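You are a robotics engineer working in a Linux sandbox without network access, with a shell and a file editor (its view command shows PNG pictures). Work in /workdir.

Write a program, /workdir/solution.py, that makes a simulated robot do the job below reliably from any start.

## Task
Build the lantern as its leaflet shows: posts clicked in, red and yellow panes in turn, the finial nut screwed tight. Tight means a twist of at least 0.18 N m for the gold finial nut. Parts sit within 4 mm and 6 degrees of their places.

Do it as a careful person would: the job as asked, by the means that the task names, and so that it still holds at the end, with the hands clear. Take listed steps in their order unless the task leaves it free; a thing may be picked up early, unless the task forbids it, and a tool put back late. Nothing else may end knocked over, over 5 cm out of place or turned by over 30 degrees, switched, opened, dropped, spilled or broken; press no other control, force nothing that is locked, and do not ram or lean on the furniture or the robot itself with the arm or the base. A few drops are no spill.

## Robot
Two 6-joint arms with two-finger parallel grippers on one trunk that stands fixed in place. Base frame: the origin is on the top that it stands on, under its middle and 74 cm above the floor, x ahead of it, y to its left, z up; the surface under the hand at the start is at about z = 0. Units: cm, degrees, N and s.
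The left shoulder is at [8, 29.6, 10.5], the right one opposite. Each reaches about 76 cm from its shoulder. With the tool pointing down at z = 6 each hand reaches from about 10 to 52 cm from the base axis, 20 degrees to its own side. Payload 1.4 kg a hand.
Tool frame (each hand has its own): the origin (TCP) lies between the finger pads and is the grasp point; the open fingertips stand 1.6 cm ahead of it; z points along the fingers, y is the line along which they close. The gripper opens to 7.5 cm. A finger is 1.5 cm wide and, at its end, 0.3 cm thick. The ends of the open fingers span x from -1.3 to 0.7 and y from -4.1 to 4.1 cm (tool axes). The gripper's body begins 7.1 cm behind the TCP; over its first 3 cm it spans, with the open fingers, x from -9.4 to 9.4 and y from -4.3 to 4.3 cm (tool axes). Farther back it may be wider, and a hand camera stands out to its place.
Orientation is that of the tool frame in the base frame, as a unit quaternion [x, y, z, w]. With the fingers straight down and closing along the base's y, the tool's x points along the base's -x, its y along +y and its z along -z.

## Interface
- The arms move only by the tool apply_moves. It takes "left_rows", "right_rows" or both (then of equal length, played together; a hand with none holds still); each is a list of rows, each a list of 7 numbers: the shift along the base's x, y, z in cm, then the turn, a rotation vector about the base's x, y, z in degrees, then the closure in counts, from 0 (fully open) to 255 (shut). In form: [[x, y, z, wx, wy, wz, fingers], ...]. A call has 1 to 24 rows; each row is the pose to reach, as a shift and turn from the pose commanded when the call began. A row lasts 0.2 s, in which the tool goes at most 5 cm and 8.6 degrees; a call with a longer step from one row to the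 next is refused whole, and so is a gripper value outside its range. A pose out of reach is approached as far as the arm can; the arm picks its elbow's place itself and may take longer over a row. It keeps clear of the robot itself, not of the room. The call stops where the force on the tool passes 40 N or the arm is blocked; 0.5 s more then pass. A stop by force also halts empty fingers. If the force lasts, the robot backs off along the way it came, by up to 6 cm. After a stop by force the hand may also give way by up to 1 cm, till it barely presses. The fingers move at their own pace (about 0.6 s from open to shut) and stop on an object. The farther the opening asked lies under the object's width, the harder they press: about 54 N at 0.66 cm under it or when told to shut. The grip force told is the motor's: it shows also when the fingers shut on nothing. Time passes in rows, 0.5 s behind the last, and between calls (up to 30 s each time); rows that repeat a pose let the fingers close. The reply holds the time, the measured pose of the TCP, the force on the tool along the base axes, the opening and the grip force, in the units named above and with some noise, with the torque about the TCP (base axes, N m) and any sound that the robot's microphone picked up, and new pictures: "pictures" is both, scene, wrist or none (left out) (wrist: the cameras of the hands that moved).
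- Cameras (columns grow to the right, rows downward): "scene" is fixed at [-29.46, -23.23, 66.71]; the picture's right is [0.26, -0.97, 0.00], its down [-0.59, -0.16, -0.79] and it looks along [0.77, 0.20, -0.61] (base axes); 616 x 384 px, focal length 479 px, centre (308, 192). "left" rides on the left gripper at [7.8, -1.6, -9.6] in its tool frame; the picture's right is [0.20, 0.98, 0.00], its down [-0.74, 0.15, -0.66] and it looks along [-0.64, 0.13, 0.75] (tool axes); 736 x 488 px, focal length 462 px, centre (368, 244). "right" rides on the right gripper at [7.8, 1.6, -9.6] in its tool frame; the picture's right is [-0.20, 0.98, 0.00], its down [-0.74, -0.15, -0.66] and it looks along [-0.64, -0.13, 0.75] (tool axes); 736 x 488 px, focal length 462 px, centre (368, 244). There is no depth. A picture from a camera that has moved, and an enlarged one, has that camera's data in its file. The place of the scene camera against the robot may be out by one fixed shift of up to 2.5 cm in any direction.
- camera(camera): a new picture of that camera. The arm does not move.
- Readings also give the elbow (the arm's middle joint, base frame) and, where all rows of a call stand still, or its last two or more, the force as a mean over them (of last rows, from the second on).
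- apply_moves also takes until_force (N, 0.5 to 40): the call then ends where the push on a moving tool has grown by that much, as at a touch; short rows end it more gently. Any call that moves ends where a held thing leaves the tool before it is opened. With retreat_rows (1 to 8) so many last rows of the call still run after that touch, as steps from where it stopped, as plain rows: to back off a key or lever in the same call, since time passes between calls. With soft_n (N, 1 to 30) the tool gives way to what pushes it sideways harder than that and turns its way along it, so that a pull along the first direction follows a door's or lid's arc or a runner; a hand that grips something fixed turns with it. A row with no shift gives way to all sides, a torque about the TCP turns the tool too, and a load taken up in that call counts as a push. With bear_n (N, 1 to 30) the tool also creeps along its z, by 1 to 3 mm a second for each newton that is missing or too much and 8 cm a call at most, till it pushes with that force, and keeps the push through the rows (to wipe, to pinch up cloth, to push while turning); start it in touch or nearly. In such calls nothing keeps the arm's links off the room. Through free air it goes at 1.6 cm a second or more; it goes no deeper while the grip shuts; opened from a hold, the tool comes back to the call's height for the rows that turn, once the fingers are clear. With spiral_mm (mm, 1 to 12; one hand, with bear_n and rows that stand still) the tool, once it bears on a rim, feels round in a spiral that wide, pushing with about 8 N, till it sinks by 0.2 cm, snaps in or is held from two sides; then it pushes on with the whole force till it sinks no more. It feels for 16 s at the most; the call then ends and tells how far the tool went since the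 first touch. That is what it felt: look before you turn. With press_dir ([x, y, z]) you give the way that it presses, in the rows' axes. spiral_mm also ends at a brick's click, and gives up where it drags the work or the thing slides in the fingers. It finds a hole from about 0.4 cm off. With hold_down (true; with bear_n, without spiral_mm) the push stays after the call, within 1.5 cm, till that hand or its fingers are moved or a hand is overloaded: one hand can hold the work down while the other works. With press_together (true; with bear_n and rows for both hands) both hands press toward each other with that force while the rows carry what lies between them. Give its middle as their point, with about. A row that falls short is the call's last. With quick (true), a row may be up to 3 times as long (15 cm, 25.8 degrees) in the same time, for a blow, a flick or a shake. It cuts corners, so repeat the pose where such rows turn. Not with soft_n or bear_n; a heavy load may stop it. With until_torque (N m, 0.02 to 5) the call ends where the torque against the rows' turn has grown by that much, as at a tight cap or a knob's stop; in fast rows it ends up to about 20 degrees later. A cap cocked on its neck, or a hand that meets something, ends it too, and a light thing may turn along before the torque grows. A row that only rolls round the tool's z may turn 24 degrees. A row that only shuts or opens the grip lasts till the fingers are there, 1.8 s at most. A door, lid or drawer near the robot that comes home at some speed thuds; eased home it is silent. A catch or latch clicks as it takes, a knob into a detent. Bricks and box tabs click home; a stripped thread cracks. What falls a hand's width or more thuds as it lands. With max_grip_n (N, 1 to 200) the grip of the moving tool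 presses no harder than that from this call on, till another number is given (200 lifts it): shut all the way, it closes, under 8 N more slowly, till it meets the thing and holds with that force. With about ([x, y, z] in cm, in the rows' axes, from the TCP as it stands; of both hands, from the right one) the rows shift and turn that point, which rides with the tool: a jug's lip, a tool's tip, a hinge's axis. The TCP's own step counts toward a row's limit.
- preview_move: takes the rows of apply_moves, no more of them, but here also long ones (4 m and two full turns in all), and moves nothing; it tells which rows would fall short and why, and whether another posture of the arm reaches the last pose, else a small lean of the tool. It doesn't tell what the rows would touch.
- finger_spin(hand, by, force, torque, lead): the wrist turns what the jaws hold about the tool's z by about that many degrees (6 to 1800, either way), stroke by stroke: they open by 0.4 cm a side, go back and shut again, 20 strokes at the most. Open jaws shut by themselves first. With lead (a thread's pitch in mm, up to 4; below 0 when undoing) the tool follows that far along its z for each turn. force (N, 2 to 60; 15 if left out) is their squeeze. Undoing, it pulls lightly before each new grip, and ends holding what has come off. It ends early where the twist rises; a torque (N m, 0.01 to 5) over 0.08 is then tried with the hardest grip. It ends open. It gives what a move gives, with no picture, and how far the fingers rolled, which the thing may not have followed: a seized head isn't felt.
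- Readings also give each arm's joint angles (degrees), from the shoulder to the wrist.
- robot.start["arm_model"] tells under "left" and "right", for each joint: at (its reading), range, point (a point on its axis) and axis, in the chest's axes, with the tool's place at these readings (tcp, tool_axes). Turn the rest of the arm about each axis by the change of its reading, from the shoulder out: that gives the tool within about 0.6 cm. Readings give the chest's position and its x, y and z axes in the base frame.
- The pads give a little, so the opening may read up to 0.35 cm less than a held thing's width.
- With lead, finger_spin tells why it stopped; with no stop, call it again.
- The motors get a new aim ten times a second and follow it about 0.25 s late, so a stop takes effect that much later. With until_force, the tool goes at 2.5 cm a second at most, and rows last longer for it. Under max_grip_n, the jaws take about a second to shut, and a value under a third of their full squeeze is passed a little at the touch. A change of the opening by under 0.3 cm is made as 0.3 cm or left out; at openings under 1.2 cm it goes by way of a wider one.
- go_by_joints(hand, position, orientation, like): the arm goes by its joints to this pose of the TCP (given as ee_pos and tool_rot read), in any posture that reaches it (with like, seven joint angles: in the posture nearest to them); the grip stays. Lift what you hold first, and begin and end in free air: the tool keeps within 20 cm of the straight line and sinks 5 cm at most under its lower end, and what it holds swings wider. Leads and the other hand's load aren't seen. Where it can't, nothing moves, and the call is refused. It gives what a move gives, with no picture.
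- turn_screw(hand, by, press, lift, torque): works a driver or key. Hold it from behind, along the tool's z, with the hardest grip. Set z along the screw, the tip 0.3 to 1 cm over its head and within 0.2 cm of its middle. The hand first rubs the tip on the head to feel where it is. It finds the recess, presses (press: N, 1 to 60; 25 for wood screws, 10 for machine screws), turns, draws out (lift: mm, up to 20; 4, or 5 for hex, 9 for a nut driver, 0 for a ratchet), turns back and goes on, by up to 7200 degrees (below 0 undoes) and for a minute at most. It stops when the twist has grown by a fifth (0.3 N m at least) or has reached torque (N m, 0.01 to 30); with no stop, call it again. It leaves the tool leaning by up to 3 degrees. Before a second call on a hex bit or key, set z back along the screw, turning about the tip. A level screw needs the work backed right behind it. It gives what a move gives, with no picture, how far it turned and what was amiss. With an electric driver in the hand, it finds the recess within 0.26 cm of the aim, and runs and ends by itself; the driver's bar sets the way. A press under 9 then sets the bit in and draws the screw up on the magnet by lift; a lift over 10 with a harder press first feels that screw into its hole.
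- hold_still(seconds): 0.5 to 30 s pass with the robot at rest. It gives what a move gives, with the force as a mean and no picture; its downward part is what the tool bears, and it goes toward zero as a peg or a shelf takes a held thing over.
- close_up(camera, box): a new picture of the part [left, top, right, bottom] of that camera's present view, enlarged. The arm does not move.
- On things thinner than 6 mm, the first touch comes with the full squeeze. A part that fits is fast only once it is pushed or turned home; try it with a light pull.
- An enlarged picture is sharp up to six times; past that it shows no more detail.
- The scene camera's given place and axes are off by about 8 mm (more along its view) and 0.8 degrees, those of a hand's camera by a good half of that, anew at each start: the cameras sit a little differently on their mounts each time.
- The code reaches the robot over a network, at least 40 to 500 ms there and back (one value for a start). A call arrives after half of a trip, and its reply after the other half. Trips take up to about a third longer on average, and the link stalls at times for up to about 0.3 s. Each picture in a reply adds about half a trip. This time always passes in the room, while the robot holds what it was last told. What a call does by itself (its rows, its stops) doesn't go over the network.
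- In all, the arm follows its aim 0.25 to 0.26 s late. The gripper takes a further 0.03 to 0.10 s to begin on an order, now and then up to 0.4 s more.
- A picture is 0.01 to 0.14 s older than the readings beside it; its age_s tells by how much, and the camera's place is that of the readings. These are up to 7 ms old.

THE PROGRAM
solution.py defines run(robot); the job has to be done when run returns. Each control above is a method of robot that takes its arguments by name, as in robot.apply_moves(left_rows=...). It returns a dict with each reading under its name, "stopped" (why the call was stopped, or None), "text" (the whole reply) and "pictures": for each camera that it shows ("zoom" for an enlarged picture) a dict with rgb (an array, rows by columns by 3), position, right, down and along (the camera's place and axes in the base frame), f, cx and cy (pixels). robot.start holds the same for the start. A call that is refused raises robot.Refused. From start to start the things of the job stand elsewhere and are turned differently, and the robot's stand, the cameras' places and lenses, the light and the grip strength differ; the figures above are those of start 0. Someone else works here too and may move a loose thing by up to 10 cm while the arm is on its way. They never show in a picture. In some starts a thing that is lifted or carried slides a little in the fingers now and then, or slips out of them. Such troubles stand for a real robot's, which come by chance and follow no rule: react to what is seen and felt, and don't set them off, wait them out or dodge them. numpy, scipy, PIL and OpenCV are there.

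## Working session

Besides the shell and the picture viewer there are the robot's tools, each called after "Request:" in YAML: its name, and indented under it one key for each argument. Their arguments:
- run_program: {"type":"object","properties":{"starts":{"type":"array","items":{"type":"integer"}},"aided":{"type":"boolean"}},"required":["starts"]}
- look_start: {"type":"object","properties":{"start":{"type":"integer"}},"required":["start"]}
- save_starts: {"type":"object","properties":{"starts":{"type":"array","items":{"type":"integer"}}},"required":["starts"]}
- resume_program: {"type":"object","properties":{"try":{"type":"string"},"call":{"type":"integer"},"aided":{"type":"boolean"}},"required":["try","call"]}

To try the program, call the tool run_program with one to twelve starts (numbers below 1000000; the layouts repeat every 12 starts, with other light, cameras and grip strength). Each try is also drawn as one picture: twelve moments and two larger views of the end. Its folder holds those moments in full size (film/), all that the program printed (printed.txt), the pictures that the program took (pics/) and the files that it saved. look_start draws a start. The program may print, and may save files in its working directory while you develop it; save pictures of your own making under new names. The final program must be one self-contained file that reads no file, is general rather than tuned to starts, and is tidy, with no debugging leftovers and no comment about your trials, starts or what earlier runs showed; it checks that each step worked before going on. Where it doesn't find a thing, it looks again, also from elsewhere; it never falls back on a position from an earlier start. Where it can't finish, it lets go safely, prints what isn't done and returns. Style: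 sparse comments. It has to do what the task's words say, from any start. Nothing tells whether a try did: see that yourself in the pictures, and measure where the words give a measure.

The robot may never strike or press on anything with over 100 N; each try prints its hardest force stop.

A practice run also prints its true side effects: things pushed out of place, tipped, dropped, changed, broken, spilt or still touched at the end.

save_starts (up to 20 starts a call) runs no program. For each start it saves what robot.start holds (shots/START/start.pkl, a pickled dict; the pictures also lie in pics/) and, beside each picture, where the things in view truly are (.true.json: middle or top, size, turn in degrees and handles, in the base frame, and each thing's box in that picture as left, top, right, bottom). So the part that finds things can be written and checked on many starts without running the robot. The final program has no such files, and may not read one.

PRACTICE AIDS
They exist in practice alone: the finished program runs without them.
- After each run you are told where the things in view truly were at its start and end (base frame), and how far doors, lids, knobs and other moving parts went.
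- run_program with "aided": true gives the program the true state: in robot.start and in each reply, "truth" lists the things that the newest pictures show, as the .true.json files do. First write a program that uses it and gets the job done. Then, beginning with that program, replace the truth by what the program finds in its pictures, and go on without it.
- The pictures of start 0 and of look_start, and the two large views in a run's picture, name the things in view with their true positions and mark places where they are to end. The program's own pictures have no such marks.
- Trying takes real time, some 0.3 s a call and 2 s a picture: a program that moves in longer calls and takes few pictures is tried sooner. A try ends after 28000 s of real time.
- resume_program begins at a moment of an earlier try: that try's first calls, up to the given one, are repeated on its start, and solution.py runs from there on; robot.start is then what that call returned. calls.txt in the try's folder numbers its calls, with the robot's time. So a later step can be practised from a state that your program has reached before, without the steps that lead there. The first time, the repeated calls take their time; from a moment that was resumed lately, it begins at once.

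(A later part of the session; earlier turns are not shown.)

```bash
cd /workdir; cat src/g_job.py src/h_run.py
```

```text
# ----------------------------------------------------------------- handling

# Points that the watching hand should see, from the mouth of each seat.
SIGHTS = {"post": [(0, 0, 0.2), (0, 0, 0.9), (0, 0, 2), (0, 0, 5)], "ring": [(0, 0, -6), (0, 0, -0.5), (0, 0, 0.5), (0, 0, 2)],
          "red": [(x, 0, z) for x in (-2.2, 2.2) for z in (0.3, 1, 4, 8)], "nut": [(0, 0, z) for z in (-0.4, 0.5, 1.5, 3)],
          "roof": [(0, 0, -7), *lathe([(1.5, 10)], 6), *lathe([(-11, 10)], 3)]}
SIGHTS["yellow"] = SIGHTS["red"]
IN_GRIP_PUSH, THUMB_PUSH, TWIST, PITCH = 26, 40, 0.3, 0.125
ASIDE = 0.17 * np.array([(0, 0), (1, 0), (-1, 0), (0, 1), (0, -1), (1, 1), (-1, -1), (1, -1), (-1, 1)])


def in_grip(part):
    """What is known of a part's pose in the fingers: it can slide and swing between them."""
    A = np.kron(np.eye(2), part.T[:3, :3])
    cov = np.linalg.inv(A.T @ spread([0.2, 0.04, 0.2], [0.7, 0.5, 0.7]) @ A)
    about, pinch = part.T[1, :3], inv(part.T)[:3, 3]
    sway = rad(3) * np.r_[np.cross(pinch, about), about]
    cov[5, 5] += rad(4) ** 2 * (part.kind == "roof")
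    return part.T.copy(), np.linalg.inv(cov + np.outer(sway, sway))


def trace_slide(fit, part):
    """Fits anew a part that has slid or swung far in the fingers."""
    start, tried = fit.free[part][0], []
    for T in (pose(R=ry(sway)) @ start @ pose((0, 0, slide)) for sway in (0, -9, 9, -18, 18) for slide in (0, -0.8, 0.8, 1.6)):
        part.T = T
        share, length = Fit([(view, [part]) for view, _ in fit.looks], {part: in_grip(part)}, fit.things).refine((0.5, 0.25)).support()
        tried.append((share * length / (length + 8), part.T))
    part.T = max(tried, key=lambda trial: trial[0])[1]
    fit.free[part] = in_grip(part)
    fit.refine((0.5, 0.25, 0.15))


class Job:
    def __init__(self, robot):
        self.robot, self.room = robot, Room(robot)
        self.survey, self.base, self.steps, self.plan = Survey(self.room), None, [], None

    def fix(self, arms, anchor, cm, loose=None, glance=False):
        """Looks with these hands and refines their poses, the anchor's and those of the parts on it or in a hand."""
        family = self.room.family(anchor)
        held = [arm.held for arm in arms if arm.held]
        free = {arm.hand: (arm.hand.T.copy(), spread(0.4 * cm, 0.6 * cm)) for arm in arms}
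        free.update({part: in_grip(part) for part in held})
        free.update({part: (part.rest, spread(0.3, 4) if part is loose else spread(0.1, 1)) for part in family if part.parent})
        free[anchor] = resting(anchor, 0.4 * cm, 12 * cm) if anchor.kind in ("nut", "post") else resting(anchor, 0.15, 0.6)
        around = np.concatenate([extent([t]) + d for t in family + held for d in (-1.5, 1.5)])
        fit = Fit([(arm.look(around), family + held) for arm in arms], free, self.room.in_sight())
        before = {node: node.T for node in free}
        keep(self, fit)  #D
        coarse = Fit([(view, family) for view, _ in fit.looks], free, fit.things)
        fit.best_of(lambda: fit.refine([c for c in (1.2, 0.8, 0.5) if c <= cm] + [0.25, 0.15]),
                    lambda: coarse.rough(1.5 * cm) and fit.refine())
        for part in held:
            if fit.support([part])[0] < 0.6 and not glance:
                report(self, fit, "before slid")  #D
                trace_slide(fit, part)
        report(self, fit, ("glance " if glance else "fix ") + anchor.kind)  #D
        share, length = fit.support(family)
        wrong = any(s < 0.45 and n > 25 for s, n in (fit.support(family, view) for view, _ in fit.looks))
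        if glance or wrong or share < 0.55 or length < 15:
            for node, T in before.items():
                node.T = T
            if wrong or not glance:
                raise Trouble(f"the {anchor.kind} is not seen where it was")
        for arm in arms:
            arm.trust()
        return fit

    def glance(self, arm, anchor):
        """A check on the way that the anchor is still there."""
        return lambda: arm.sees(arm.hand.T, extent([anchor])).any() and self.fix([arm], anchor, 1.2, glance=True)

    def vantage(self, arm, work, q, points):
        """Rates postures q of the other arm for watching the points while this arm goes through the postures work."""
        other = self.room.other(arm)
        T, gap = other.true(q)[0], other.clearance(q, 7.5, beside=[*work, arm.q])
        eye = (T @ other.camera.T)[:, :3, 3]
        shut, wide = other.sees(T, points), other.sees(T, points, True)
        shown = np.where((wide.sum(1) > shut.sum(1))[:, None], wide, shut)
        sight = points + unit(eye[:, None] - points)[:, None] * np.arange(1, 22, 0.4)[:, None, None]
        B, r = arm.balls(work[-1:], cargo=False)
        coarse = sight[:, ::2]
        shown &= (cdist(coarse.reshape(-1, 3), B[0]) > r + 0.2).all(1).reshape(coarse.shape[:3]).all(1)
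        for thing in self.room.things:
            if arm.hand not in thing.chain() and norm(thing.place - points[0]) < 30:
                shown &= (gap_to(thing, sight) > 0.1).all(1) | (gap_to(thing, points) < 0)
        way, across = unit(points.mean(0) - eye), arm.true(work[-1])[0][:3, 1]
        score = (8 * shown.mean(1) + 4 * np.minimum(np.abs(way @ across), 0.8) - norm(points.mean(0) - eye, axis=1) / 20
                 - 2 * np.abs(way[:, 2] + 0.55) + np.minimum(gap, 3.5) / 2 + np.minimum(other.lowest(q), 16) / 5
                 - 2 * np.maximum(np.abs(q[:, 0]) - 1, 0))
        return score - (gap < 2) * (14 - 3 * gap), gap > 1.8

    def watch(self, arm, anchor, points, poses):
        """Sets the other hand where its camera sees the points while this one works at the poses, if there is a way."""
        other, work = self.room.other(arm), arm.solve(np.array(poses))[0]
        q = other.lookouts(points.mean(0))
        q = np.r_[other.q[None], q[np.argsort(-other.clearance(q, 7.5, beside=work[-1:]))[:200]]]
        score, safe = self.vantage(arm, work, q, points)
        for scatter in (0.2, 0.15, 0.1):
            more = np.repeat(q[np.argsort(-score)[:15]], 10, 0) + other.random.normal(0, scatter, (150, 6))
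            more = np.clip(more, *EASY)
            q, score, safe = (np.concatenate(x) for x in zip((q, score, safe), (more, *self.vantage(arm, work, more, points))))
        order = np.argsort(-score)
        T = other.true(q[order[safe[order]]])[0]
        print("  watch", len(T), score.max().round(1), (T[:1] @ other.camera.T)[:, :3, 3].round(), deg(q[order[0]]).round())  #D
        there = other.travel_to_one(T, self.glance(other, anchor))
        if there and other.sees(other.hand.T, points, True).sum() > other.sees(other.hand.T, points).sum():
            other.jaws(7.5)
        return there

    def spares(self, planner, many=False):
        kind = planner.part.kind
        if kind in ("ring", "roof", "nut"):
            return planner.table_seats(many)
        free = [seat for seat in self.room.seats if seat.takes(planner.part)]
        slots = [seat.twin() for seat in free if seat.holder is self.base and many and kind != "post"]
        flat = planner.table_seats(many) if planner.part.parent is None else []
        return slots + flat + [seat for seat in free if seat.holder is not self.base]

    def best_move(self, parts, seat):
        """Of these parts the one to take for the seat, and the plan for its next move; or None."""
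        planners = [Planner(self.room, part) for part in parts]
        plans = [planner.direct(seat) for planner in planners]
        for many in (False, True):
            for k, planner in enumerate(planners if max((plan.score for plan in plans), default=0) < 2 else []):
                plan = planner.detour(seat, self.spares(planner, many))
                if plan and plan.score - 3 > plans[k].score:
                    plans[k] = plan._replace(score=plan.score - 3)
        moves = [(part, plan) for part, plan in zip(parts, plans) if plan.score > -np.inf]
        return max(moves, key=lambda move: move[1].score, default=None)

    def choose(self, seat):
        """The next move for this seat. Parts that lie about or are at a stopover come before those in the racks."""
        parts = [part for part in self.room.of(seat.kind) if part not in [s.part for s in self.steps]]
        about = [part for part in parts if part.parent in (None, self.base)]
        move = self.best_move(about, seat) or self.best_move([part for part in parts if part not in about], seat)
        if not move:
            raise Trouble(f"no way to grasp the {seat.kind} and bring it in")
        return move

    def onward(self, arm, seats):
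        """A new plan for the part that is already in the hand: into one of these seats, a spare one, or onto the table."""
        planner = Planner(self.room, arm.held)
        for seats in (seats, self.spares(planner), self.spares(planner, True), planner.table_seats(True, (30, 60, 90))):
            plans = [planner.as_held(arm, self.plan.hold, s) for s in seats if not s.part]
            if plans and max(plan.score for plan in plans) > -np.inf:
                return max(plans, key=lambda plan: plan.score)
        raise Trouble(f"no place to bring the {arm.held.kind} to")

    def approach(self, part, plan):
        """Brings the open hand before the part, whose frame is first turned into the like one that the plan means."""
        arm, anchor, spin = plan.arm, part.chain()[-1], inv(part.world()) @ plan.pick @ inv(plan.grasp)
        part.T, part.rest = part.T @ spin, part.rest @ spin
        self.park(self.room.other(arm))
        arm.jaws(plan.hold.opening)
        arm.travel(backed(plan.pick, 5), self.glance(arm, anchor))
        self.fix([arm], anchor, 1.2)
        if arm.solve(np.array([backed(part.world() @ plan.grasp, cm) for cm in (0, 1.5)]))[1].min() < 1:
            raise Trouble(f"the {part.kind} lies otherwise than planned")

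    def grasp(self, part, plan):
        arm, hold, goal = plan.arm, plan.hold, lambda d=(0, 0, 0): shifted(part.world() @ plan.grasp, d)
        self.approach(part, plan)
        try:
            if not arm.slide(backed(goal(), 1.5)):
                raise Trouble(f"the hand was stopped near the {part.kind}")
            arm.settle(backed(goal(), 1.5), 0.15, 1)
            seen = self.fix([arm], part.chain()[-1], 0.5).support([part])[0]
            if hold.low and not part.parent:
                arm.settle(goal((0.7 - hold.low) * UP), 0.1, 3)
                self.touch(arm, goal, hold.low)
            else:
                arm.settle(goal(), 0.1, 3)
            if arm.lag() > 0.5:
                arm.nudge((arm.lag() - 0.2) * UP)
            arm.jaws(0, max_grip_n=hold.grip)
            show(arm, "closed")  #D
            if not max(hold.width - 0.5, 0.15) < arm.width < hold.width + 0.4:
                if seen < 0.4:
                    self.room.lose(part)
                raise Trouble(f"the fingers did not get the {part.kind}")
        except Trouble:
            self.withdraw(plan)
            raise

    def take(self, part, plan):
        arm = plan.arm
        self.grasp(part, plan)
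        self.room.unseat(part)
        part.attach(arm.hand)
        part.T[1, 3] -= apply(part.T, (0, 0, plan.hold.height))[1]
        arm.held, arm.span = part, arm.width
        arm.nudge((0, 0, 3), 0.7)

    def withdraw(self, plan):
        plan.arm.jaws(plan.hold.opening)
        plan.arm.slide(backed(plan.arm.hand.T, 5))

    def aim(self, part, plan):
        """A function that gives the tool's pose with the part at a shift from its seat."""
        seat = plan.seat
        now = inv(seat.node.world()) @ plan.place @ part.T
        wanted = min(seat.poses, key=lambda T: apart(T, now)[1])
        if seat.holder and TURNS[part.kind] > 6:
            wanted = wanted @ pose(R=rz(heading((inv(wanted) @ now)[:3, 0])))
        return lambda d=(0, 0, 0): shifted(seat.node.world() @ wanted @ inv(part.T), d)

    def sight(self, arm, holder, cm):
        """Both hands look at the held part and at where it is to go."""
        fit = self.fix([arm, self.room.other(arm)], holder, cm)
        if fit.support([arm.held])[0] < 0.4:
            raise Trouble(f"the {arm.held.kind} is not seen well in the fingers")

    def hover(self, plan, goal, aside=(0, 0)):
        """Brings the part just over the mouth of its seat, or a little aside of it; gives the goal so shifted."""
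        arm, over = plan.arm, plan.seat.shifts()[-1]
        for _ in range(4):
            arm.settle(goal(over), 0.1, 2)
            before = arm.hand.place - goal(over)[:3, 3]
            self.sight(arm, plan.seat.holder, 0.5)
            print("  miss", np.round(apart(arm.hand.T, goal(over)), 2), true_of(self, arm.held), true_of(self, plan.seat.holder))  #D
            if norm(arm.hand.place - goal(over)[:3, 3] - before) < 0.25 and apart(arm.hand.T, goal(over))[1] < 2:
                break
        aside = rz(heading(arm.hand.place - self.room.other(arm).camera.place))[:, :2] @ aside
        arm.steady(goal(over + aside))
        return lambda d=(0, 0, 0): goal(aside + d)

    def lower(self, arm, goal, z, step=0.4, **options):
        """Lowers the part to z over its seat; tells whether it followed."""
        force = arm.force[2]
        ran = arm.nudge(goal((0, 0, z))[:3, 3] - arm.hand.place, step, **options)
        show(arm, f"lower {z:.1f} at {(arm.hand.T - goal())[:3, 3].round(2)}")  #D
        return ran and (arm.hand.T - goal())[2, 3] - z < (0.45 if arm.force[2] - force < 4 else 0.28)

    def seek(self, arm, goal):
        """Feels round for the rod with a part that hangs on it, for as long as the part sinks; tells whether it is down."""
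        heights = [np.inf, (arm.hand.T - goal())[2, 3]]
        while 0.5 < heights[-1] < heights[-2] - 0.5:
            arm.play([arm.command] * 2, bear_n=10, spiral_mm=4, press_dir=[0, 0, -1])
            show(arm, f"seek at {(arm.hand.T - goal())[:3, 3].round(2)}")  #D
            arm.command = arm.reading.copy()
            heights.append((arm.hand.T - goal())[2, 3])
        return heights[-1] < 0.5

    def enter(self, plan, goal):
        """Lowers the part into its seat. After a miss it aims aside, first along the watching camera's sight."""
        arm, seat = plan.arm, plan.seat
        arm.clicked = False
        for aside in ASIDE * (1.7 if seat.kind == "roof" else 1):
            aimed = self.hover(plan, goal, aside)
            if self.lower(arm, aimed, max(seat.mouth - 0.8, 0), 0.3):
                for z in (1, -0.05) if seat.kind == "ring" else (-0.05,):
                    self.lower(arm, aimed, z, 0.5, until_force=18)
            if (arm.hand.T - goal())[2, 3] < 0.5 or seat.kind == "roof" and self.seek(arm, goal):
                return aimed()
            arm.slide(goal(seat.shifts()[-1]), 0.5)
        raise Trouble(f"the {seat.kind} does not go in")

    def press(self, arm, T, most):
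        """Presses straight down over the pose T till a click is heard, and eases off."""
        for _ in range(16):
            if arm.clicked or arm.force[2] > most or arm.hand.place[2] < T[2, 3] - 0.5:
                break
            arm.settle(pose((*T[:2, 3], arm.hand.place[2] - 0.3), T[:3, :3]), 0, 1)
            show(arm, f"press at {(arm.hand.T - T)[:3, 3].round(2)} {apart(arm.hand.T, T)[1]:.1f}")  #D
            if arm.reply["stopped"]:
                break
        arm.slide(arm.hand.T, 0.5)

    def thumb(self, arm, post):
        """Presses a post home with the shut fingertips."""
        back = arm.hand.T
        tip = apply(pose(R=back[:3, :3]), [(-0.4, 0, 1.4), (0.65, 0, 1.4)])
        goal = lambda z: pose(apply(post.world(), (0, 0, 9 + z)) - tip[np.argmin(tip[:, 2])], back[:3, :3])
        arm.jaws(0, max_grip_n=200)
        arm.slide(goal(1.2))
        arm.settle(goal(0.6), 0.08)
        arm.clicked = False
        self.press(arm, goal(0), THUMB_PUSH)
        arm.slide(goal(1.2), 0.5)
        arm.slide(back)

    def let_go(self, plan, T, loose=False):
        """Notes that the part is now in its seat, at T."""
        part, plan.arm.held = plan.arm.held, None
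        part.parent, part.T, plan.seat.part, plan.seat.loose = None, T, part, loose
        part.attach(plan.seat.holder)
        part.rest = part.T.copy()

    def confirm(self, plan):
        """Sees that the part sits in its seat."""
        seat, part = plan.seat, plan.seat.part
        fit = self.fix([plan.arm, self.room.other(plan.arm)], seat.holder, 0.8, loose=part)
        middle = (0, 0, BULK[part.kind][-1][3] / 2)
        cm, degrees = norm(apply(part.T, middle) - apply(part.rest, middle)), angle(part.axis, UP)
        if part.kind == "roof":
            degrees = 2 * apart(part.T, part.rest)[1]
        print("  confirm", part.kind, np.round(fit.support([part]), 2), round(cm, 2), round(degrees, 1), true_of(self, part))  #D
        if fit.support([part])[0] < 0.45 or cm > 0.6 or degrees > 8:
            if fit.support([part])[0] < 0.6:
                self.room.lose(part)
            seat.part, part.rest = None, part.T.copy()
            raise Trouble(f"the {part.kind} does not sit right")

    def set_down(self, part, plan):
        arm, seat, goal = plan.arm, plan.seat, self.aim(part, plan)
        self.park(self.room.other(arm))
        arm.travel(goal(seat.shifts()[0]))
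        arm.slide(goal(seat.shifts()[-1]))
        self.lower(arm, goal, -0.15, 0.3)
        self.let_go(plan, goal() @ part.T if seat.settled is None else seat.node.world() @ seat.settled)
        self.withdraw(plan)

    def put(self, part, plan):
        arm, seat, goal = plan.arm, plan.seat, self.aim(part, plan)
        if not seat.holder:
            return self.set_down(part, plan)
        points = apply(seat.node.world(), np.array(SIGHTS[part.kind]) + (0, 0, seat.mouth))
        poses = [backed(goal(), 5), *(move @ goal() for move in seat.moves()), goal((0, 0, seat.mouth))]
        self.park(self.room.other(arm))
        arm.travel(goal(seat.shifts()[0]), self.glance(arm, seat.holder))
        if not self.watch(arm, seat.holder, points, poses):
            arm.park()
            self.watch(arm, seat.holder, points, poses)
            arm.travel(goal(seat.shifts()[0]))
        self.sight(arm, seat.holder, 1.2)
        clicks = part.kind == "post" and seat.holder is self.base
        try:
            for d in seat.shifts()[:-1]:
                arm.settle(goal(d), 0.2, 2)
            if part.kind == "nut":
                return self.thread(plan, goal)
            home = self.enter(plan, goal)
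            if clicks:
                self.press(arm, home, IN_GRIP_PUSH)
        except Trouble:
            if arm.held:
                for d in seat.shifts()[::-1]:
                    arm.slide(goal(d), 0.8)
            raise
        self.let_go(plan, goal() @ part.T, clicks and not arm.clicked)
        self.withdraw(plan)
        self.confirm(plan)

    def touch(self, arm, goal, below=0.2):
        """Lowers the tool toward the goal till it bears on something; gives its pose there."""
        lag, force, height = arm.lag(), arm.force[2], lambda: (arm.hand.T - goal())[2, 3]
        for _ in range(14):
            arm.settle(goal((0, 0, height() - 0.15)), 0, 1)
            show(arm, f"touch {(arm.hand.T - goal())[:3, 3].round(2)}")  #D
            if arm.lag() - lag > 0.3 or arm.force[2] > max(force, 2) + 9 or height() < -below:
                break
        return goal((0, 0, height()))

    def stroke_ends(self, arm, T, centre):
        """How far the hand can turn from the pose T about the rod, clockwise and back."""
        q, room = arm.solve(orbit(T, centre, np.arange(-130, 131, 5)))
        ok = (room > 5) & (np.abs(q[:, 4]) < 1.2) & (arm.clearance(q, 4.6, False, self.room.family(self.base)) > 0.5)
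        on, back = (5 * np.argmin(np.r_[side, False]) for side in (ok[25::-1], ok[27:]))
        on = min(on, max(65, 130 - back))
        return -on, min(back, 130 - on)

    def thread(self, plan, goal):
        """Starts the nut on the rod, and tries with a light pull whether it has caught."""
        arm, nut = plan.arm, plan.arm.held
        for aside in ASIDE:
            aimed = self.hover(plan, goal, aside)
            arm.nudge((0, 0, 0.4))
            free, T = arm.lag(), self.touch(arm, aimed)
            centre = (T @ nut.T)[:3, 3]
            end, start = self.stroke_ends(arm, T, centre)
            end = max(end, -FIRST_TURN)
            arm.swing(shifted(T, -0.2 * UP), centre, end, until_torque=TWIST)
            show(arm, f"first turn {end} {start} free {free:.2f}")  #D
            arm.slide(shifted(orbit(T, centre, end), 0.5 * UP))
            show(arm, "pull")  #D
            if arm.lag() < free - 0.17:
                arm.slide(orbit(T, centre, end))
                self.let_go(plan, orbit(T, centre, end) @ nut.T, True)
                return self.screw(plan, T)
            arm.swing(shifted(T, 0.5 * UP), centre, min(start, 30))
            arm.swing(shifted(T, 0.8 * UP), centre, 0)
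        raise Trouble("the nut does not catch on the thread")

    def tighten(self, arm, T, centre, end, friction):
        """Turns the nut on in small steps; tells whether its twist, less the joints' friction, came up to TWIST."""
        for degrees in np.arange(arm.turned(T) - 2, end - 5, -2)[:12]:
            arm.play([arm.to_read(orbit(T, centre, degrees))] * 2)
            show(arm, f"tighten {degrees:.0f} {friction:.2f}")  #D
            if arm.torque[2] - friction > TWIST:
                print(f"The nut's twist is {arm.torque[2] - friction:.2f} N m.")
                return True
        return False

    def screw(self, plan, T):
        """Screws the nut tight in strokes from the tool pose T. It bears down a little, so that the base does not turn along."""
        arm, seat, nut = plan.arm, plan.seat, plan.seat.part
        centre, top, turned, friction, tight = nut.place, nut.T[2, 3], 0, [0.1], False
        other = self.room.other(arm)
        level = T = shifted(T, (centre[2] + plan.hold.height - apply(T, (0, 0, 1.2))[2]) * UP)
        arm.jaws(plan.hold.opening)
        try:
            other.travel_to_one(other.parking()[None])
            end, start = self.stroke_ends(arm, T, centre)
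            print("  strokes", end, start, centre)  #D
            while not tight:
                if turned > 9 * 360 or start - end < 40:
                    raise Trouble("the nut does not come tight")
                nut.T[2, 3] = nut.rest[2, 3] = max(top - turned / 360 * PITCH, NUT_SEAT)
                level = shifted(T, (max(nut.T[2, 3], min(top, NUT_SEAT + 0.35)) - top) * UP)
                arm.swing(level, centre, start)
                arm.settle(orbit(level, centre, start), 0.1, 1)
                arm.jaws(0, max_grip_n=plan.hold.grip)
                if not 2.1 < arm.width < 3.1:
                    raise Trouble("the nut is not between the fingers")
                bearing = shifted(level, -0.3 * UP)
                ran = arm.swing(bearing, centre, end, until_torque=0.22)
                show(arm, f"turn {start - arm.turned(T):.0f} {turned:.0f}")  #D
                if ran and arm.torque[2] < np.median(friction) + 0.15:
                    friction.append(arm.torque[2])
                else:
                    tight = self.tighten(arm, bearing, centre, end, np.median(friction))
                    peek(self, "tightened")  #D
                turned += max(start - arm.turned(T), 20)
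                arm.jaws(plan.hold.opening)
        finally:
            arm.jaws(plan.hold.opening)
            arm.swing(level, centre, 0)
            self.withdraw(plan)
        nut.T[2, 3] = nut.rest[2, 3] = NUT_SEAT
        seat.loose = False
        self.confirm(plan)

    def secure(self, seat):
        """Comes back to a post that has not clicked, or to a nut that is not tight."""
        part = seat.part
        self.plan = plan = Planner(self.room, part).in_place(seat)
        if plan.score == -np.inf:
            raise Trouble(f"no way to get at the {part.kind}")
        if part.kind == "nut":
            self.grasp(part, plan)
            return self.screw(plan, plan.arm.hand.T)
        self.approach(part, plan)
        for _ in range(2):
            self.thumb(plan.arm, part)
            seat.loose = not plan.arm.clicked
            self.confirm(plan)
            if not seat.loose:
                return
        print("A post was pressed hard, but no click was heard.")
        seat.loose = False

    def park(self, *arms):
        """Parks these arms; if one finds no way, the other arm makes room first."""
        for arm in arms:
            try:
                arm.park()
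            except Trouble:
                self.room.other(arm).park()
                arm.park()

    def open_seats(self):
        return [seat for seat in self.steps if not seat.part or seat.loose]

    def advance(self, seat):
        """One move toward filling this seat."""
        part = self.plan and self.plan.arm.held
        if part:
            self.plan = self.onward(self.plan.arm, [seat] if self.plan.hold.use == "final" and part.kind == seat.kind else [])
        elif seat.part:
            return self.secure(seat)
        else:
            part, self.plan = self.choose(seat)
            tell_plan(self, seat)  #D
            self.take(part, self.plan)
        self.put(part, self.plan)

    def build(self):
        """Goes through the leaflet. After a setback, and at the end, it looks everything over."""
        self.base = self.base or self.survey.begin()
        self.steps = self.steps or lantern_seats(self.base, self.room.arms)
        self.room.seats += [s for s in self.steps if s not in self.room.seats]
        moves, unsure = Counter(), False
        while unsure or self.open_seats():
            seat = next(iter(self.open_seats()), None)
            moves[seat] += 1
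            if moves[seat] > 14:
                raise Trouble("too many setbacks")
            try:
                if unsure:
                    self.park(*self.room.arms)
                    self.survey.review()
                    unsure = False
                else:
                    checkpoint(self)  #D
                    self.room.whim = 0.4 * max(moves[seat] - 3, 0)
                    self.advance(seat)
                    unsure = not self.open_seats()
            except (Trouble, ValueError, self.robot.Refused) as trouble:
                traceback.print_exc() if not isinstance(trouble, Trouble) else 0  #D
                print("Setback:", trouble)
                unsure = True

    def leave(self):
        """Sets down what a hand still holds, and takes the hands clear."""
        for _ in range(3):
            try:
                if self.plan and self.plan.arm.held:
                    self.plan = self.onward(self.plan.arm, [])
                    self.put(self.plan.arm.held, self.plan)
                return self.park(*self.room.arms)
            except (Trouble, ValueError, self.robot.Refused) as trouble:
                print("Setback:", trouble)


def run(robot):
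    job = Job(robot)
    try:
        job.build()
    except (Trouble, ValueError, robot.Refused) as trouble:
        print("Giving up:", trouble)
    job.leave()
    left = [seat.kind for seat in job.open_seats()] if job.steps else ["the whole lantern"]
    print("Not done: " + ", ".join(left) if left else "The lantern is built.")
```

```bash
cd /workdir; cat src/f_survey.py src/e_find.py
```

```text
PRINT = {"red": ("red", 7.05), "yellow": ("gold", 7.75)}
WORKTOP = np.array([p for p in spots(np.arange(2, 64, 4), np.arange(-46, 27, 4), 2) if p[0] > 16 or abs(p[1]) < 20])


class Survey:
    """Finds the things on the table with the hands' cameras, from high above them."""

    def __init__(self, room):
        self.room, self.shots, self.shown = room, [], {}
        self.calibrated = self.begun = False

    def lookouts(self, arm):
        """Poses and postures with the hand clear above everything."""
        q = rad(arm.random.uniform((-100, -45, 55, 45, -50, -110), (100, 30, 140, 83, 50, 110), (14000, 6)))
        T = arm.true(q)[0]
        q = q[(T[:, 2, 3] > 16.5) & (T[:, 2, 3] < 32) & (T[:, 2, 2] < -0.6) & (T[:, 0, 3] > 0)]
        q = q[(arm.lowest(q) > 15.5) & (arm.clearance(q) > 1.6)]
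        return arm.true(q)[0], q

    def shoot(self, arm, T, score):
        arm.travel_to_one(T[np.argsort(-score)])
        self.shots.append(Shot(arm.robot.camera(camera=arm.name)["pictures"][arm.name], arm))
        return self.shots[-1]

    def sweep(self):
        """New shots that cover the whole worktop, each time from other places."""
        self.shots, need = [], np.ones(len(WORKTOP))
        for arm in self.room.arms:
            def covered(T):
                sight = (T @ arm.camera.T)[..., None, :3, 3] - WORKTOP
                return arm.sees(T, WORKTOP) * ramp(norm(sight, axis=-1), 75, 35) * ramp(unit(sight)[..., 2], 0.25, 0.7)

            T, _ = self.lookouts(arm)
            side = ramp((WORKTOP[:, 1] + 8) * np.sign(arm.root[1]), -30, 5) + 0.2
            for _ in range(4 if len(T) else 0):
                self.shoot(arm, T, covered(T) @ (need * side))
                need *= 1 - 0.8 * covered(arm.hand.T)
            arm.park()
        print("  sweep", len(T), np.percentile(need, (50, 80, 95)).round(2))  #D

    def close_in(self, place):
        """More shots of one place, from new sides."""
        for arm in self.room.arms:
            T, q = arm.viewpoints(place, (22, 40), n=6000)
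            T = T[arm.lowest(q) > 15.5]
            for _ in range(2 if len(T) else 0):
                been = unit([s.camera.place - place for s in self.shots if s.shows(*s.project([place]))[0]] or [UP])
                self.shoot(arm, T, -(unit((T @ arm.camera.T)[:, :3, 3] - place) @ been.T).max(1))
            arm.park()

    def stock(self, rack):
        """The parts that stand in a rack; of the panes, the three least red ones are yellow."""
        seats, redness = rack_seats(rack), []
        for seat in seats:
            face = apply(seat.node.world(), spots(np.linspace(-2, 2, 5), [0], (6, 7, 8, 8.7)))
            red, gold = (sum(shot.colours(name, face)[0].sum() for shot in self.shots) for name in ("red", "gold"))
            redness.append((red + 1) / (red + gold + 2))
        return [Node("yellow" if seat.kind == "red" and share < np.median(redness) else seat.kind, seat.node.T, rack)
                for seat, share in zip(seats, redness)]

    def match(self, thing, parts, on_table=True):
        """Fits a thing and the parts on it to the nearest shots; tells how well these show it, from 0 to 1."""
        middle, slack = apply(thing.T, [(0, 0, 1.5)]), 1 if self.calibrated else 7
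        shots = [s for s in self.shots if s.shows(*s.project(middle))[0]]
        shots = sorted(shots, key=lambda s: norm(s.camera.place - middle))[:5]
        self.shown = {}
        if not shots:
            return np.nan
        targets = [thing, *parts]
        free = {s.camera: (s.camera.T.copy(), spread(0.15 * slack, 0.35 * slack)) for s in shots}
        free.update({part: (part.T, spread(0.1, 1)) for part in parts})
        free[thing] = resting(thing, 1.5, 15) if on_table else (thing.T, spread(1, 15))
        fit = Fit([(s, targets) for s in shots], free, targets + [t for t in self.room.things if t not in targets])
        if not self.calibrated or BULK[thing.kind][0][0] > 5:
            fit.rough(2 if self.calibrated else 4)
        share, length = fit.refine((1.2, 0.8, 0.5, 0.25)).support()
        for node in free.keys() - {thing}:
            node.T = free[node][0]
        self.shown = {t: fit.support([t])[0] for t in targets if fit.support([t])[1] > 25}
        return share * length / (length + 8)

    def reversed(self, thing):
        """Whether a fallen pane has its print where its plain foot should be."""
        if thing.kind not in PRINT:
            return False
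        colour, z = PRINT[thing.kind]
        patch = spots(np.linspace(-0.4, 0.4, 5), [0], np.linspace(-0.3, 0.3, 5))
        foot, top = (np.sum([shot.colours(colour, apply(thing.T, patch + h * UP)) for shot in self.shots], (0, 2)) for h in (9.1 - z, z))
        print("  print", foot, top)  #D
        return foot[0] * top[1] < top[0] * foot[1]

    def search_seats(self, part):
        """Looks for a lost part in the empty seats."""
        room = self.room
        for seat in room.seats:
            if seat.takes(part) and seat.holder in room.things:
                twin, before = Node(part.kind, seat.node.T, seat.holder), seat.holder.T
                self.match(seat.holder, [t for t in room.things if t.parent is seat.holder] + [twin])
                seat.holder.T = before
                print("  seat", part.kind, seat.node.place, self.shown.get(twin))  #D
                if self.shown.get(twin, 0) > 0.65:
                    room.lost.remove(part)
                    room.things.append(twin)
                    seat.part, seat.loose = twin, seat.holder.kind == "base" and part.kind in ("post", "nut")
                    return True
        return False

    def guesses(self, kind, pattern, place):
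        """Poses of a stencil that match, and whether they are on the table. A part may have fallen onto something near the place."""
        room = self.room
        allowed = np.min([norm(GROUND[..., :2] - arm.root[:2], axis=2) for arm in room.arms], 0) < 62
        for other in room.things + room.fixed:
            if other.parent is None:
                allowed &= gap_to(other, GROUND + (0, 0, 0.5)) > 0
        yield from ((T, True) for T in scan(self.shots, pattern, allowed))
        if self.begun and kind in (*LYING, "ring"):
            self.close_in(place * (1, 1, 0) + 3 * UP)
            keep_heap(self, kind, place)  #D
            yield from ((T, False) for T in scan_heap(self.shots, pattern, place, room.things, room.left.random))

    def search(self, thing):
        """Looks for a lost thing in the present shots."""
        room, old = self.room, thing.T
        parts = [t for t in room.lost if t.parent is thing]
        fresh = "rack" in thing.kind and not self.begun
        pattern = PATTERNS["roofed" if any(t.kind == "roof" for t in parts) else thing.kind]
        best = (0.55, None, None)
        for T, on_table in self.guesses(thing.kind, pattern, old[:3, 3]):
            tried = []  #D
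            for P in pattern.poses[:1] if fresh or not self.calibrated else pattern.poses:
                thing.T = T @ P
                load = self.stock(thing) if fresh else parts
                support = self.match(thing, load, on_table) - apart(thing.T, old)[1] / 6000 - 0.1 * self.reversed(thing)
                tried.append(support)  #D
                if support - 0.05 * (not on_table) > best[0]:
                    best = (support, thing.T, load)
            print("  scan" if on_table else "  heap", thing.kind, T[:3, 3], np.sort(tried)[::-1][:3].round(2))  #D
            if best[0] > 0.75:
                break
        _, T, load = best
        thing.T = old if T is None else T
        if T is None:
            return False
        room.lost = [t for t in room.lost if t is not thing and t not in load]
        room.things += [thing, *load]
        if fresh:
            for seat, part in zip(rack_seats(thing), load):
                seat.part = part
                room.seats.append(seat)
        if self.calibrated:
            room.widen([thing])
        return True

    def find(self):
        """Searches for all that is lost, and looks again from elsewhere while something still is."""
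        room = self.room
        for again in range(4):
            if again and room.lost:
                self.sweep()
            for thing in sorted((t for t in room.lost if t.parent is None), key=lambda t: -BULK[t.kind][0][1]):
                if not self.search_seats(thing):
                    self.search(thing)
                found_of(self, thing)  #D
        if self.calibrated:
            self.shots = []
        if any(t.kind == "base" for t in room.lost):
            raise Trouble("the base is nowhere to be seen")

    def review(self):
        """Checks that everything is where it was, and finds what is not."""
        room = self.room
        self.sweep()
        for thing in [t for t in room.things if t.parent is None]:
            family, old = room.family(thing), thing.T
            support = self.match(thing, [t for t in family if t is not thing])
            print("  review", thing.kind, round(support, 2), np.round(apart(old, thing.T), 1), np.round(list(self.shown.values()), 1))  #D
            if support < 0.65 and self.shown.get(thing, 0) < 0.8:
                thing.T = old
                room.things = [t for t in room.things if t not in family]
                room.lost += family
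            else:
                for part in [part for part, share in self.shown.items() if share < 0.35 and part is not thing]:
                    room.lose(part)
        self.find()

    def fit_mounts(self):
        """Finds how each camera sits on its hand, from the outline of the open fingers."""
        for arm in self.room.arms:
            view = View(arm.robot.start["pictures"][arm.name], arm.camera)
            fit = Fit([(view, arm.fingers)], {arm.camera: (arm.mount, spread(0.45, 0.45))}, [arm.hand, *arm.fingers])
            fit.rough(1.4).refine((0.6, 0.4, 0.2, 0.1))
            print("mount", arm.name, np.round(fit.support(), 2))  #D

    def sightings(self, arm, base):
        """Postures of the arm, each with the hand's pose against the base as its camera saw it."""
        been, seen = [arm.q], []
        T, q = arm.viewpoints(base.place + (0, 0, 3), (22, 36), n=6000)
        T, q = (x[arm.lowest(q) > 15.5] for x in (T, q))
        while len(seen) < 4 and len(been) - len(seen) < 3:
            shot = self.shoot(arm, T, norm(q[:, None] - np.array(been), axis=2).min(1))
            been.append(arm.q)
            fit = Fit([(shot, [base])], {shot.camera: (shot.camera.T.copy(), spread(1, 3))}, [base])
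            share, length = fit.rough(4).refine((1.2, 0.8, 0.5, 0.25, 0.15)).support()
            print("  sighting", arm.name, round(share, 2), round(length))  #D
            if share > 0.7 and length > 150:
                seen.append((arm, arm.q, inv(base.T) @ shot.camera.T @ inv(arm.camera.T)))
        arm.park()
        return seen

    def calibrate(self, base):
        """Finds the joints' zero errors from sightings of the base; tells whether these agreed."""
        arms = self.room.arms
        seen = [s for arm in arms for s in self.sightings(arm, base)]
        if len(seen) < 8:
            return False

        def misses(x):
            T, out = pose((x[0], x[1], 0), rz(x[2])), [x[3:] / np.tile(np.repeat([rad(1.5), 0.1, rad(0.4)], (6, 3, 3)), 2)]
            for arm, q, relative in seen:
                y = x[3:].reshape(2, 12)[arms.index(arm)]
                model = forward(arm.root, q + y[:6])[0] @ pose(y[6:9], expm(y[9:]))
                out.append(twist_of(inv(model) @ T @ relative) / np.repeat([0.1, rad(0.2)], 3))
            return np.concatenate(out)

        found = least_squares(misses, np.r_[base.place[:2], heading(base.T[:3, 0]), np.zeros(24)], x_scale="jac")
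        print("calib", np.round(np.sqrt(np.mean(found.fun[24:] ** 2)), 2), (found.x[:2] - base.place[:2]).round(2))  #D
        if np.sqrt(np.mean(found.fun[24:] ** 2)) > 2:
            return False
        base.T = pose((*found.x[:2], 0), rz(found.x[2]))
        for arm, y in zip(arms, found.x[3:].reshape(2, 12)):
            arm.zero, arm.tool = y[:6], pose(y[6:9], expm(y[9:]))
            arm.put(arm.q)
        for shot in self.shots:
            shot.camera.T = shot.arm.true(shot.q)[0] @ shot.arm.camera.T
        return True

    def begin(self):
        """Gets to know the arms and the kit, and gives the base."""
        room, base = self.room, Node("base", np.eye(4))
        self.fit_mounts()
        for arm in room.arms:
            arm.rise()
        for _ in range(4):
            room.things, room.lost = [], [base]
            self.sweep()
            self.find()
            if self.calibrate(base):
                break
        else:
            raise Trouble("the sightings of the base do not agree")
        self.calibrated = True
        room.lost = [Node(kind, np.eye(4)) for kind in ("pane rack", "post rack", "roof", "ring", "nut")]
        keep_survey(self)  #D
        self.find()
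        if room.lost:
            raise Trouble(f"the {room.lost[0].kind} is nowhere to be seen")
        room.widen([base])
        room.floor, self.begun = 0, True
        return base


# --------------------------------------------------------------- searching

TABLE_TONE = np.array([3.03, 0.16, 0.2])
CELL = 0.5
GROUND = np.stack(np.meshgrid(np.arange(-8, 74, CELL), np.arange(-58, 46, CELL), [0.], indexing="ij"), -1)[:, :, 0]
HEAP = np.stack(np.meshgrid(*[np.arange(-17, 17, CELL)] * 2, np.arange(-0.25, 13, CELL), indexing="ij"), -1)
KIN = {"wood": ("wood", "post", "hole"), "white": ("white", "grey", "cream"),
       **dict.fromkeys(("red", "gold", "pane"), ("red", "yellow", "gold"))}
LYING = {"nut": pose((-1.75, 0, 1.36), ry(99)), "post": pose((-4.5, 0, 0.675), ry(90)),
         **dict.fromkeys(("red", "yellow"), pose((-4.55, 0, 0.2), ry(90) @ rz(90)))}


def ramp(v, a, b):
    return np.clip((v - a) / (b - a), 0, 1)


class Shot(View):
    """A picture kept for searching, with the arms masked out and its pixels sorted by colour."""

    def __init__(self, picture, arm):
        self.arm, self.q = arm, arm.q
        super().__init__(picture, Node(None, arm.camera.world()))
        for other in arm.room.arms:
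            P, r = other.balls(other.q[None])
            uv, C = self.project(P[0])
            for at, depth, radius in zip(uv, C[:, 2], r + (0.25 if other is arm else 1.5)):
                if depth > radius + 1 and np.abs(at).max() < 5000:
                    cv2.circle(self.open, tuple(at.astype(int).tolist()), int(self.f * radius / depth), 0, -1)
        table, some = TABLE_TONE, tone(self.rgb[::4, ::4][self.open[::4, ::4] > 0])
        for wide in (2, 1.5, 1):
            near = (np.abs(some - table) < wide * np.array([0.15, 0.05, 0.05])).all(1)
            table = np.median(some[near], 0) if near.sum() > 400 else table
        b, r, y = np.moveaxis(tone(self.rgb) - table.astype(np.float32), -1, 0)
        gold = ramp(y, 0.17, 0.33) * ramp(r - y, 0.5, 0.25)
        red = ramp(r, 0.42, 0.62) * (1 - gold)
        wood = ramp(r, 0.06, 0.15) * ramp(r, 0.75, 0.55) * ramp(b, -0.12, -0.25) * ramp(y, 0.25, 0.1)
        white = ramp(b - 1.5 * y - r, 0.14, 0.3) * ramp(b, -0.2, -0.05)
        self.colour = {name: np.round(255 * share).astype(np.uint8)
                       for name, share in dict(gold=gold, red=red, pane=gold + red, wood=wood, white=white).items()}

    def colours(self, name, X):
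        """How much the points have this colour, and whether they are in the picture."""
        uv, C = self.project(X)
        shown = self.shows(uv, C)
        return sample(self.colour[name], uv) / 255 * shown, shown


def spots(xs, ys, zs):
    return np.array([(x, y, z) for x in xs for y in ys for z in np.atleast_1d(zs)], float)


def border(x, y, z):
    return np.r_[spots(np.linspace(-x, x, 5), (-y, y), z), spots((-x, x), np.linspace(-y, y, 5), z)]


def hexagon(r, z):
    corners = lathe([(z, r)], 6)
    return np.concatenate([corners + s * (np.roll(corners, 1, 0) - corners) for s in (0, 1 / 3, 2 / 3)])


def roof_stencil(z):
    return [("red", np.r_[lathe([(z + 1.5, 7.8)], 6) @ rz(6).T, lathe([(z + 1.5, 7.8)], 6) @ rz(-6).T,
                          lathe([(z + 1.5, 6.5), (z + 1.5, 4)], 6) @ rz(30).T], True),
            ("gold", lathe([(z + 3.6, 1.2)], 6), True), ("red", hexagon(10.6, z + 1.5), False)]


def lying_pane(colour):
    return Pattern([(colour, spots((-3.8, -1.5, 1.5, 3.8), (-1.9, 1.9), 0.4), True), (colour, border(5.5, 3.5, 0.4), False)],
                   range(0, 180, 8), [T @ LYING["red"] for T in TWOFOLD])


# A stencil lists points that have, or have not, a colour. It is tried at each heading; a match stands for one of the poses.
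Pattern = namedtuple("Pattern", "stencil headings poses")
AS_IS, TWOFOLD, SIXFOLD = (list(pose(R=rz(np.arange(n) * 360 / n))) for n in (1, 2, 6))
PATTERNS = {
    "base": Pattern([("wood", np.r_[hexagon(8, DECK), hexagon(4.5, DECK)], True), ("wood", hexagon(11.3, 1.3), False)],
                    range(0, 60, 6), SIXFOLD),
    "roofed": Pattern(roof_stencil(ROOF_SEAT), range(0, 60, 6), SIXFOLD),
    "roof": Pattern(roof_stencil(0), range(0, 60, 6), AS_IS),
    "post rack": Pattern([("white", border(5.2, 8.7, 2), True), ("white", border(7.3, 10.8, 2), False),
                          ("wood", spots((-3.5, 3.5), (-7, 0, 7), (4, 7)), True)], range(0, 180, 5), TWOFOLD),
    "pane rack": Pattern([("white", border(7.3, 8.8, 2), True), ("white", border(9.3, 10.8, 2), False),
                          ("pane", spots((-6, -2.6, 2.6, 6), (-7.5, 0, 7.5), (4, 8)), True)], range(0, 180, 5), TWOFOLD),
    "ring": Pattern([("white", lathe([(4.4, 1.25)], 8), True), ("white", lathe([(4.4, 3.2), (0, 3.6)], 12), False)], [0], AS_IS),
    "nut": Pattern([("gold", lathe([(1.5, 0.6)], 6), True), ("pane", lathe([(1.5, 3), (1.5, 4)], 12), False),
                    ("white", lathe([(0, 3)], 12), False)], [0], AS_IS + [pose(R=rz(a)) @ LYING["nut"] for a in range(0, 360, 30)]),
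    "post": Pattern([("wood", spots(np.linspace(-3.8, 3.8, 7), [0], 0.7), True), ("wood", border(5.6, 1.8, 0.7), False)],
                    range(0, 180, 6), [T @ LYING["post"] for T in TWOFOLD]),
    "red": lying_pane("red"), "yellow": lying_pane("gold")}


def agreement(pattern, mean):
    """How well a stencil matches, given a function that tells the mean share of a colour at some of its points."""
    return np.prod([0.03 + mean(colour, P) if wanted else (1 - mean(colour, P)) ** 2 for colour, P, wanted in pattern.stencil], 0)


def scan(shots, pattern, allowed, n=5):
    """The poses of the best few matches of a stencil on the table."""
    layers, best, yaw = {}, np.zeros(GROUND.shape[:2]), np.zeros(GROUND.shape[:2])
    for colour, z in {(colour, z) for colour, P, _ in pattern.stencil for z in P[:, 2]}:
        value, shown = np.sum([shot.colours(colour, GROUND + (0, 0, z)) for shot in shots], 0)
        layers[colour, z] = np.pad(cv2.GaussianBlur((value / (shown + 0.2)).astype(np.float32), (0, 0), 0.7), 40)
    w, h = best.shape
    for a in pattern.headings:
        def mean(colour, P):
            cells = np.round(P @ rz(a).T / CELL).astype(int) + 40
            return sum(layers[colour, z][i:i + w, j:j + h] for (i, j, _), z in zip(cells, P[:, 2])) / len(P)

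        score = agreement(pattern, mean)
        yaw[score > best] = a
        best = np.maximum(best, score)
    best, found = best * allowed, []
    least = 0.25 * best.max()
    while len(found) < n and best.max() > least:
        at = np.unravel_index(np.argmax(best), best.shape)
        found.append(pose(GROUND[at], rz(yaw[at])))
        best[norm(GROUND - GROUND[at], axis=2) < 3] = 0
    return found


def unexplained(shots, colour, X, things):
    """How much the points in space have this colour, in the shots where no known thing hides them or has it too."""
    total, kin = np.zeros((2, *X.shape[:-1])), [MATERIAL[name] for name in KIN[colour]]
    for shot in shots:
        sight = (X - shot.camera.place).reshape(-1, 3)
        far, material, _ = cast(shot.camera.place, unit(sight), things)
        total += np.array(shot.colours(colour, X)) * ((far > norm(sight, axis=1)) & ~np.isin(material, kin)).reshape(X.shape[:-1])
    return total[0] / (total[1] + 0.5) * (X[..., 2] > 0)


def scan_heap(shots, pattern, near, things, random, n=5):
    """Like scan, for a part that lies on something or leans against it near a place."""
    X = HEAP + near * (1, 1, 0)
    volumes = {colour: unexplained(shots, colour, X, things) for colour, _, _ in pattern.stencil}

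    def rate(T):
        def mean(colour, P):
            return map_coordinates(volumes[colour], np.moveaxis((apply(T, P) - X[0, 0, 0]) / CELL, -1, 0), order=1).mean(-1)

        return agreement(pattern, mean)

    def moved(T, cm, tries):
        twist = random.normal(0, cm / 4 * (len(pattern.headings) > 1), (len(T) * tries, 3))
        return T[:, None] @ pose(random.normal(0, cm, (len(T), tries, 3)), expm(twist).reshape(-1, tries, 3, 3))

    colour, P, _ = pattern.stencil[0]
    weight = volumes[colour].ravel() ** 4 + 1e-9
    seeds = X.reshape(-1, 3)[random.choice(len(weight), 20000, p=weight / weight.sum())]
    R = expm(random.normal(0, 3 * (len(pattern.headings) > 1), seeds.shape))
    T = pose(seeds - R @ P.mean(0), R)
    T = T[np.argsort(-rate(T))[:150]]
    for cm in np.geomspace(0.8, 0.15, 14):
        T = np.concatenate([T[:, None], moved(T, cm, 25)], 1)
        T = T[np.arange(len(T)), rate(T).argmax(1)]
    T, found = T[np.argsort(-rate(T))], []
    while len(found) < n and len(T):
        found.append(T[0])
        T = T[cdist(apply(T, P).reshape(-1, 3), apply(T[0], P)).min(1).reshape(len(T), -1).max(1) > 1.3]
    return found


def resting(node, cm, degrees):
    """The expected pose of a thing that can shift and turn on the table."""
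    A = np.kron(np.eye(2), node.T[:3, :3])
    return node.T.copy(), A.T @ spread([cm, cm, 0.03], [0.1, 0.1, degrees]) @ A
```

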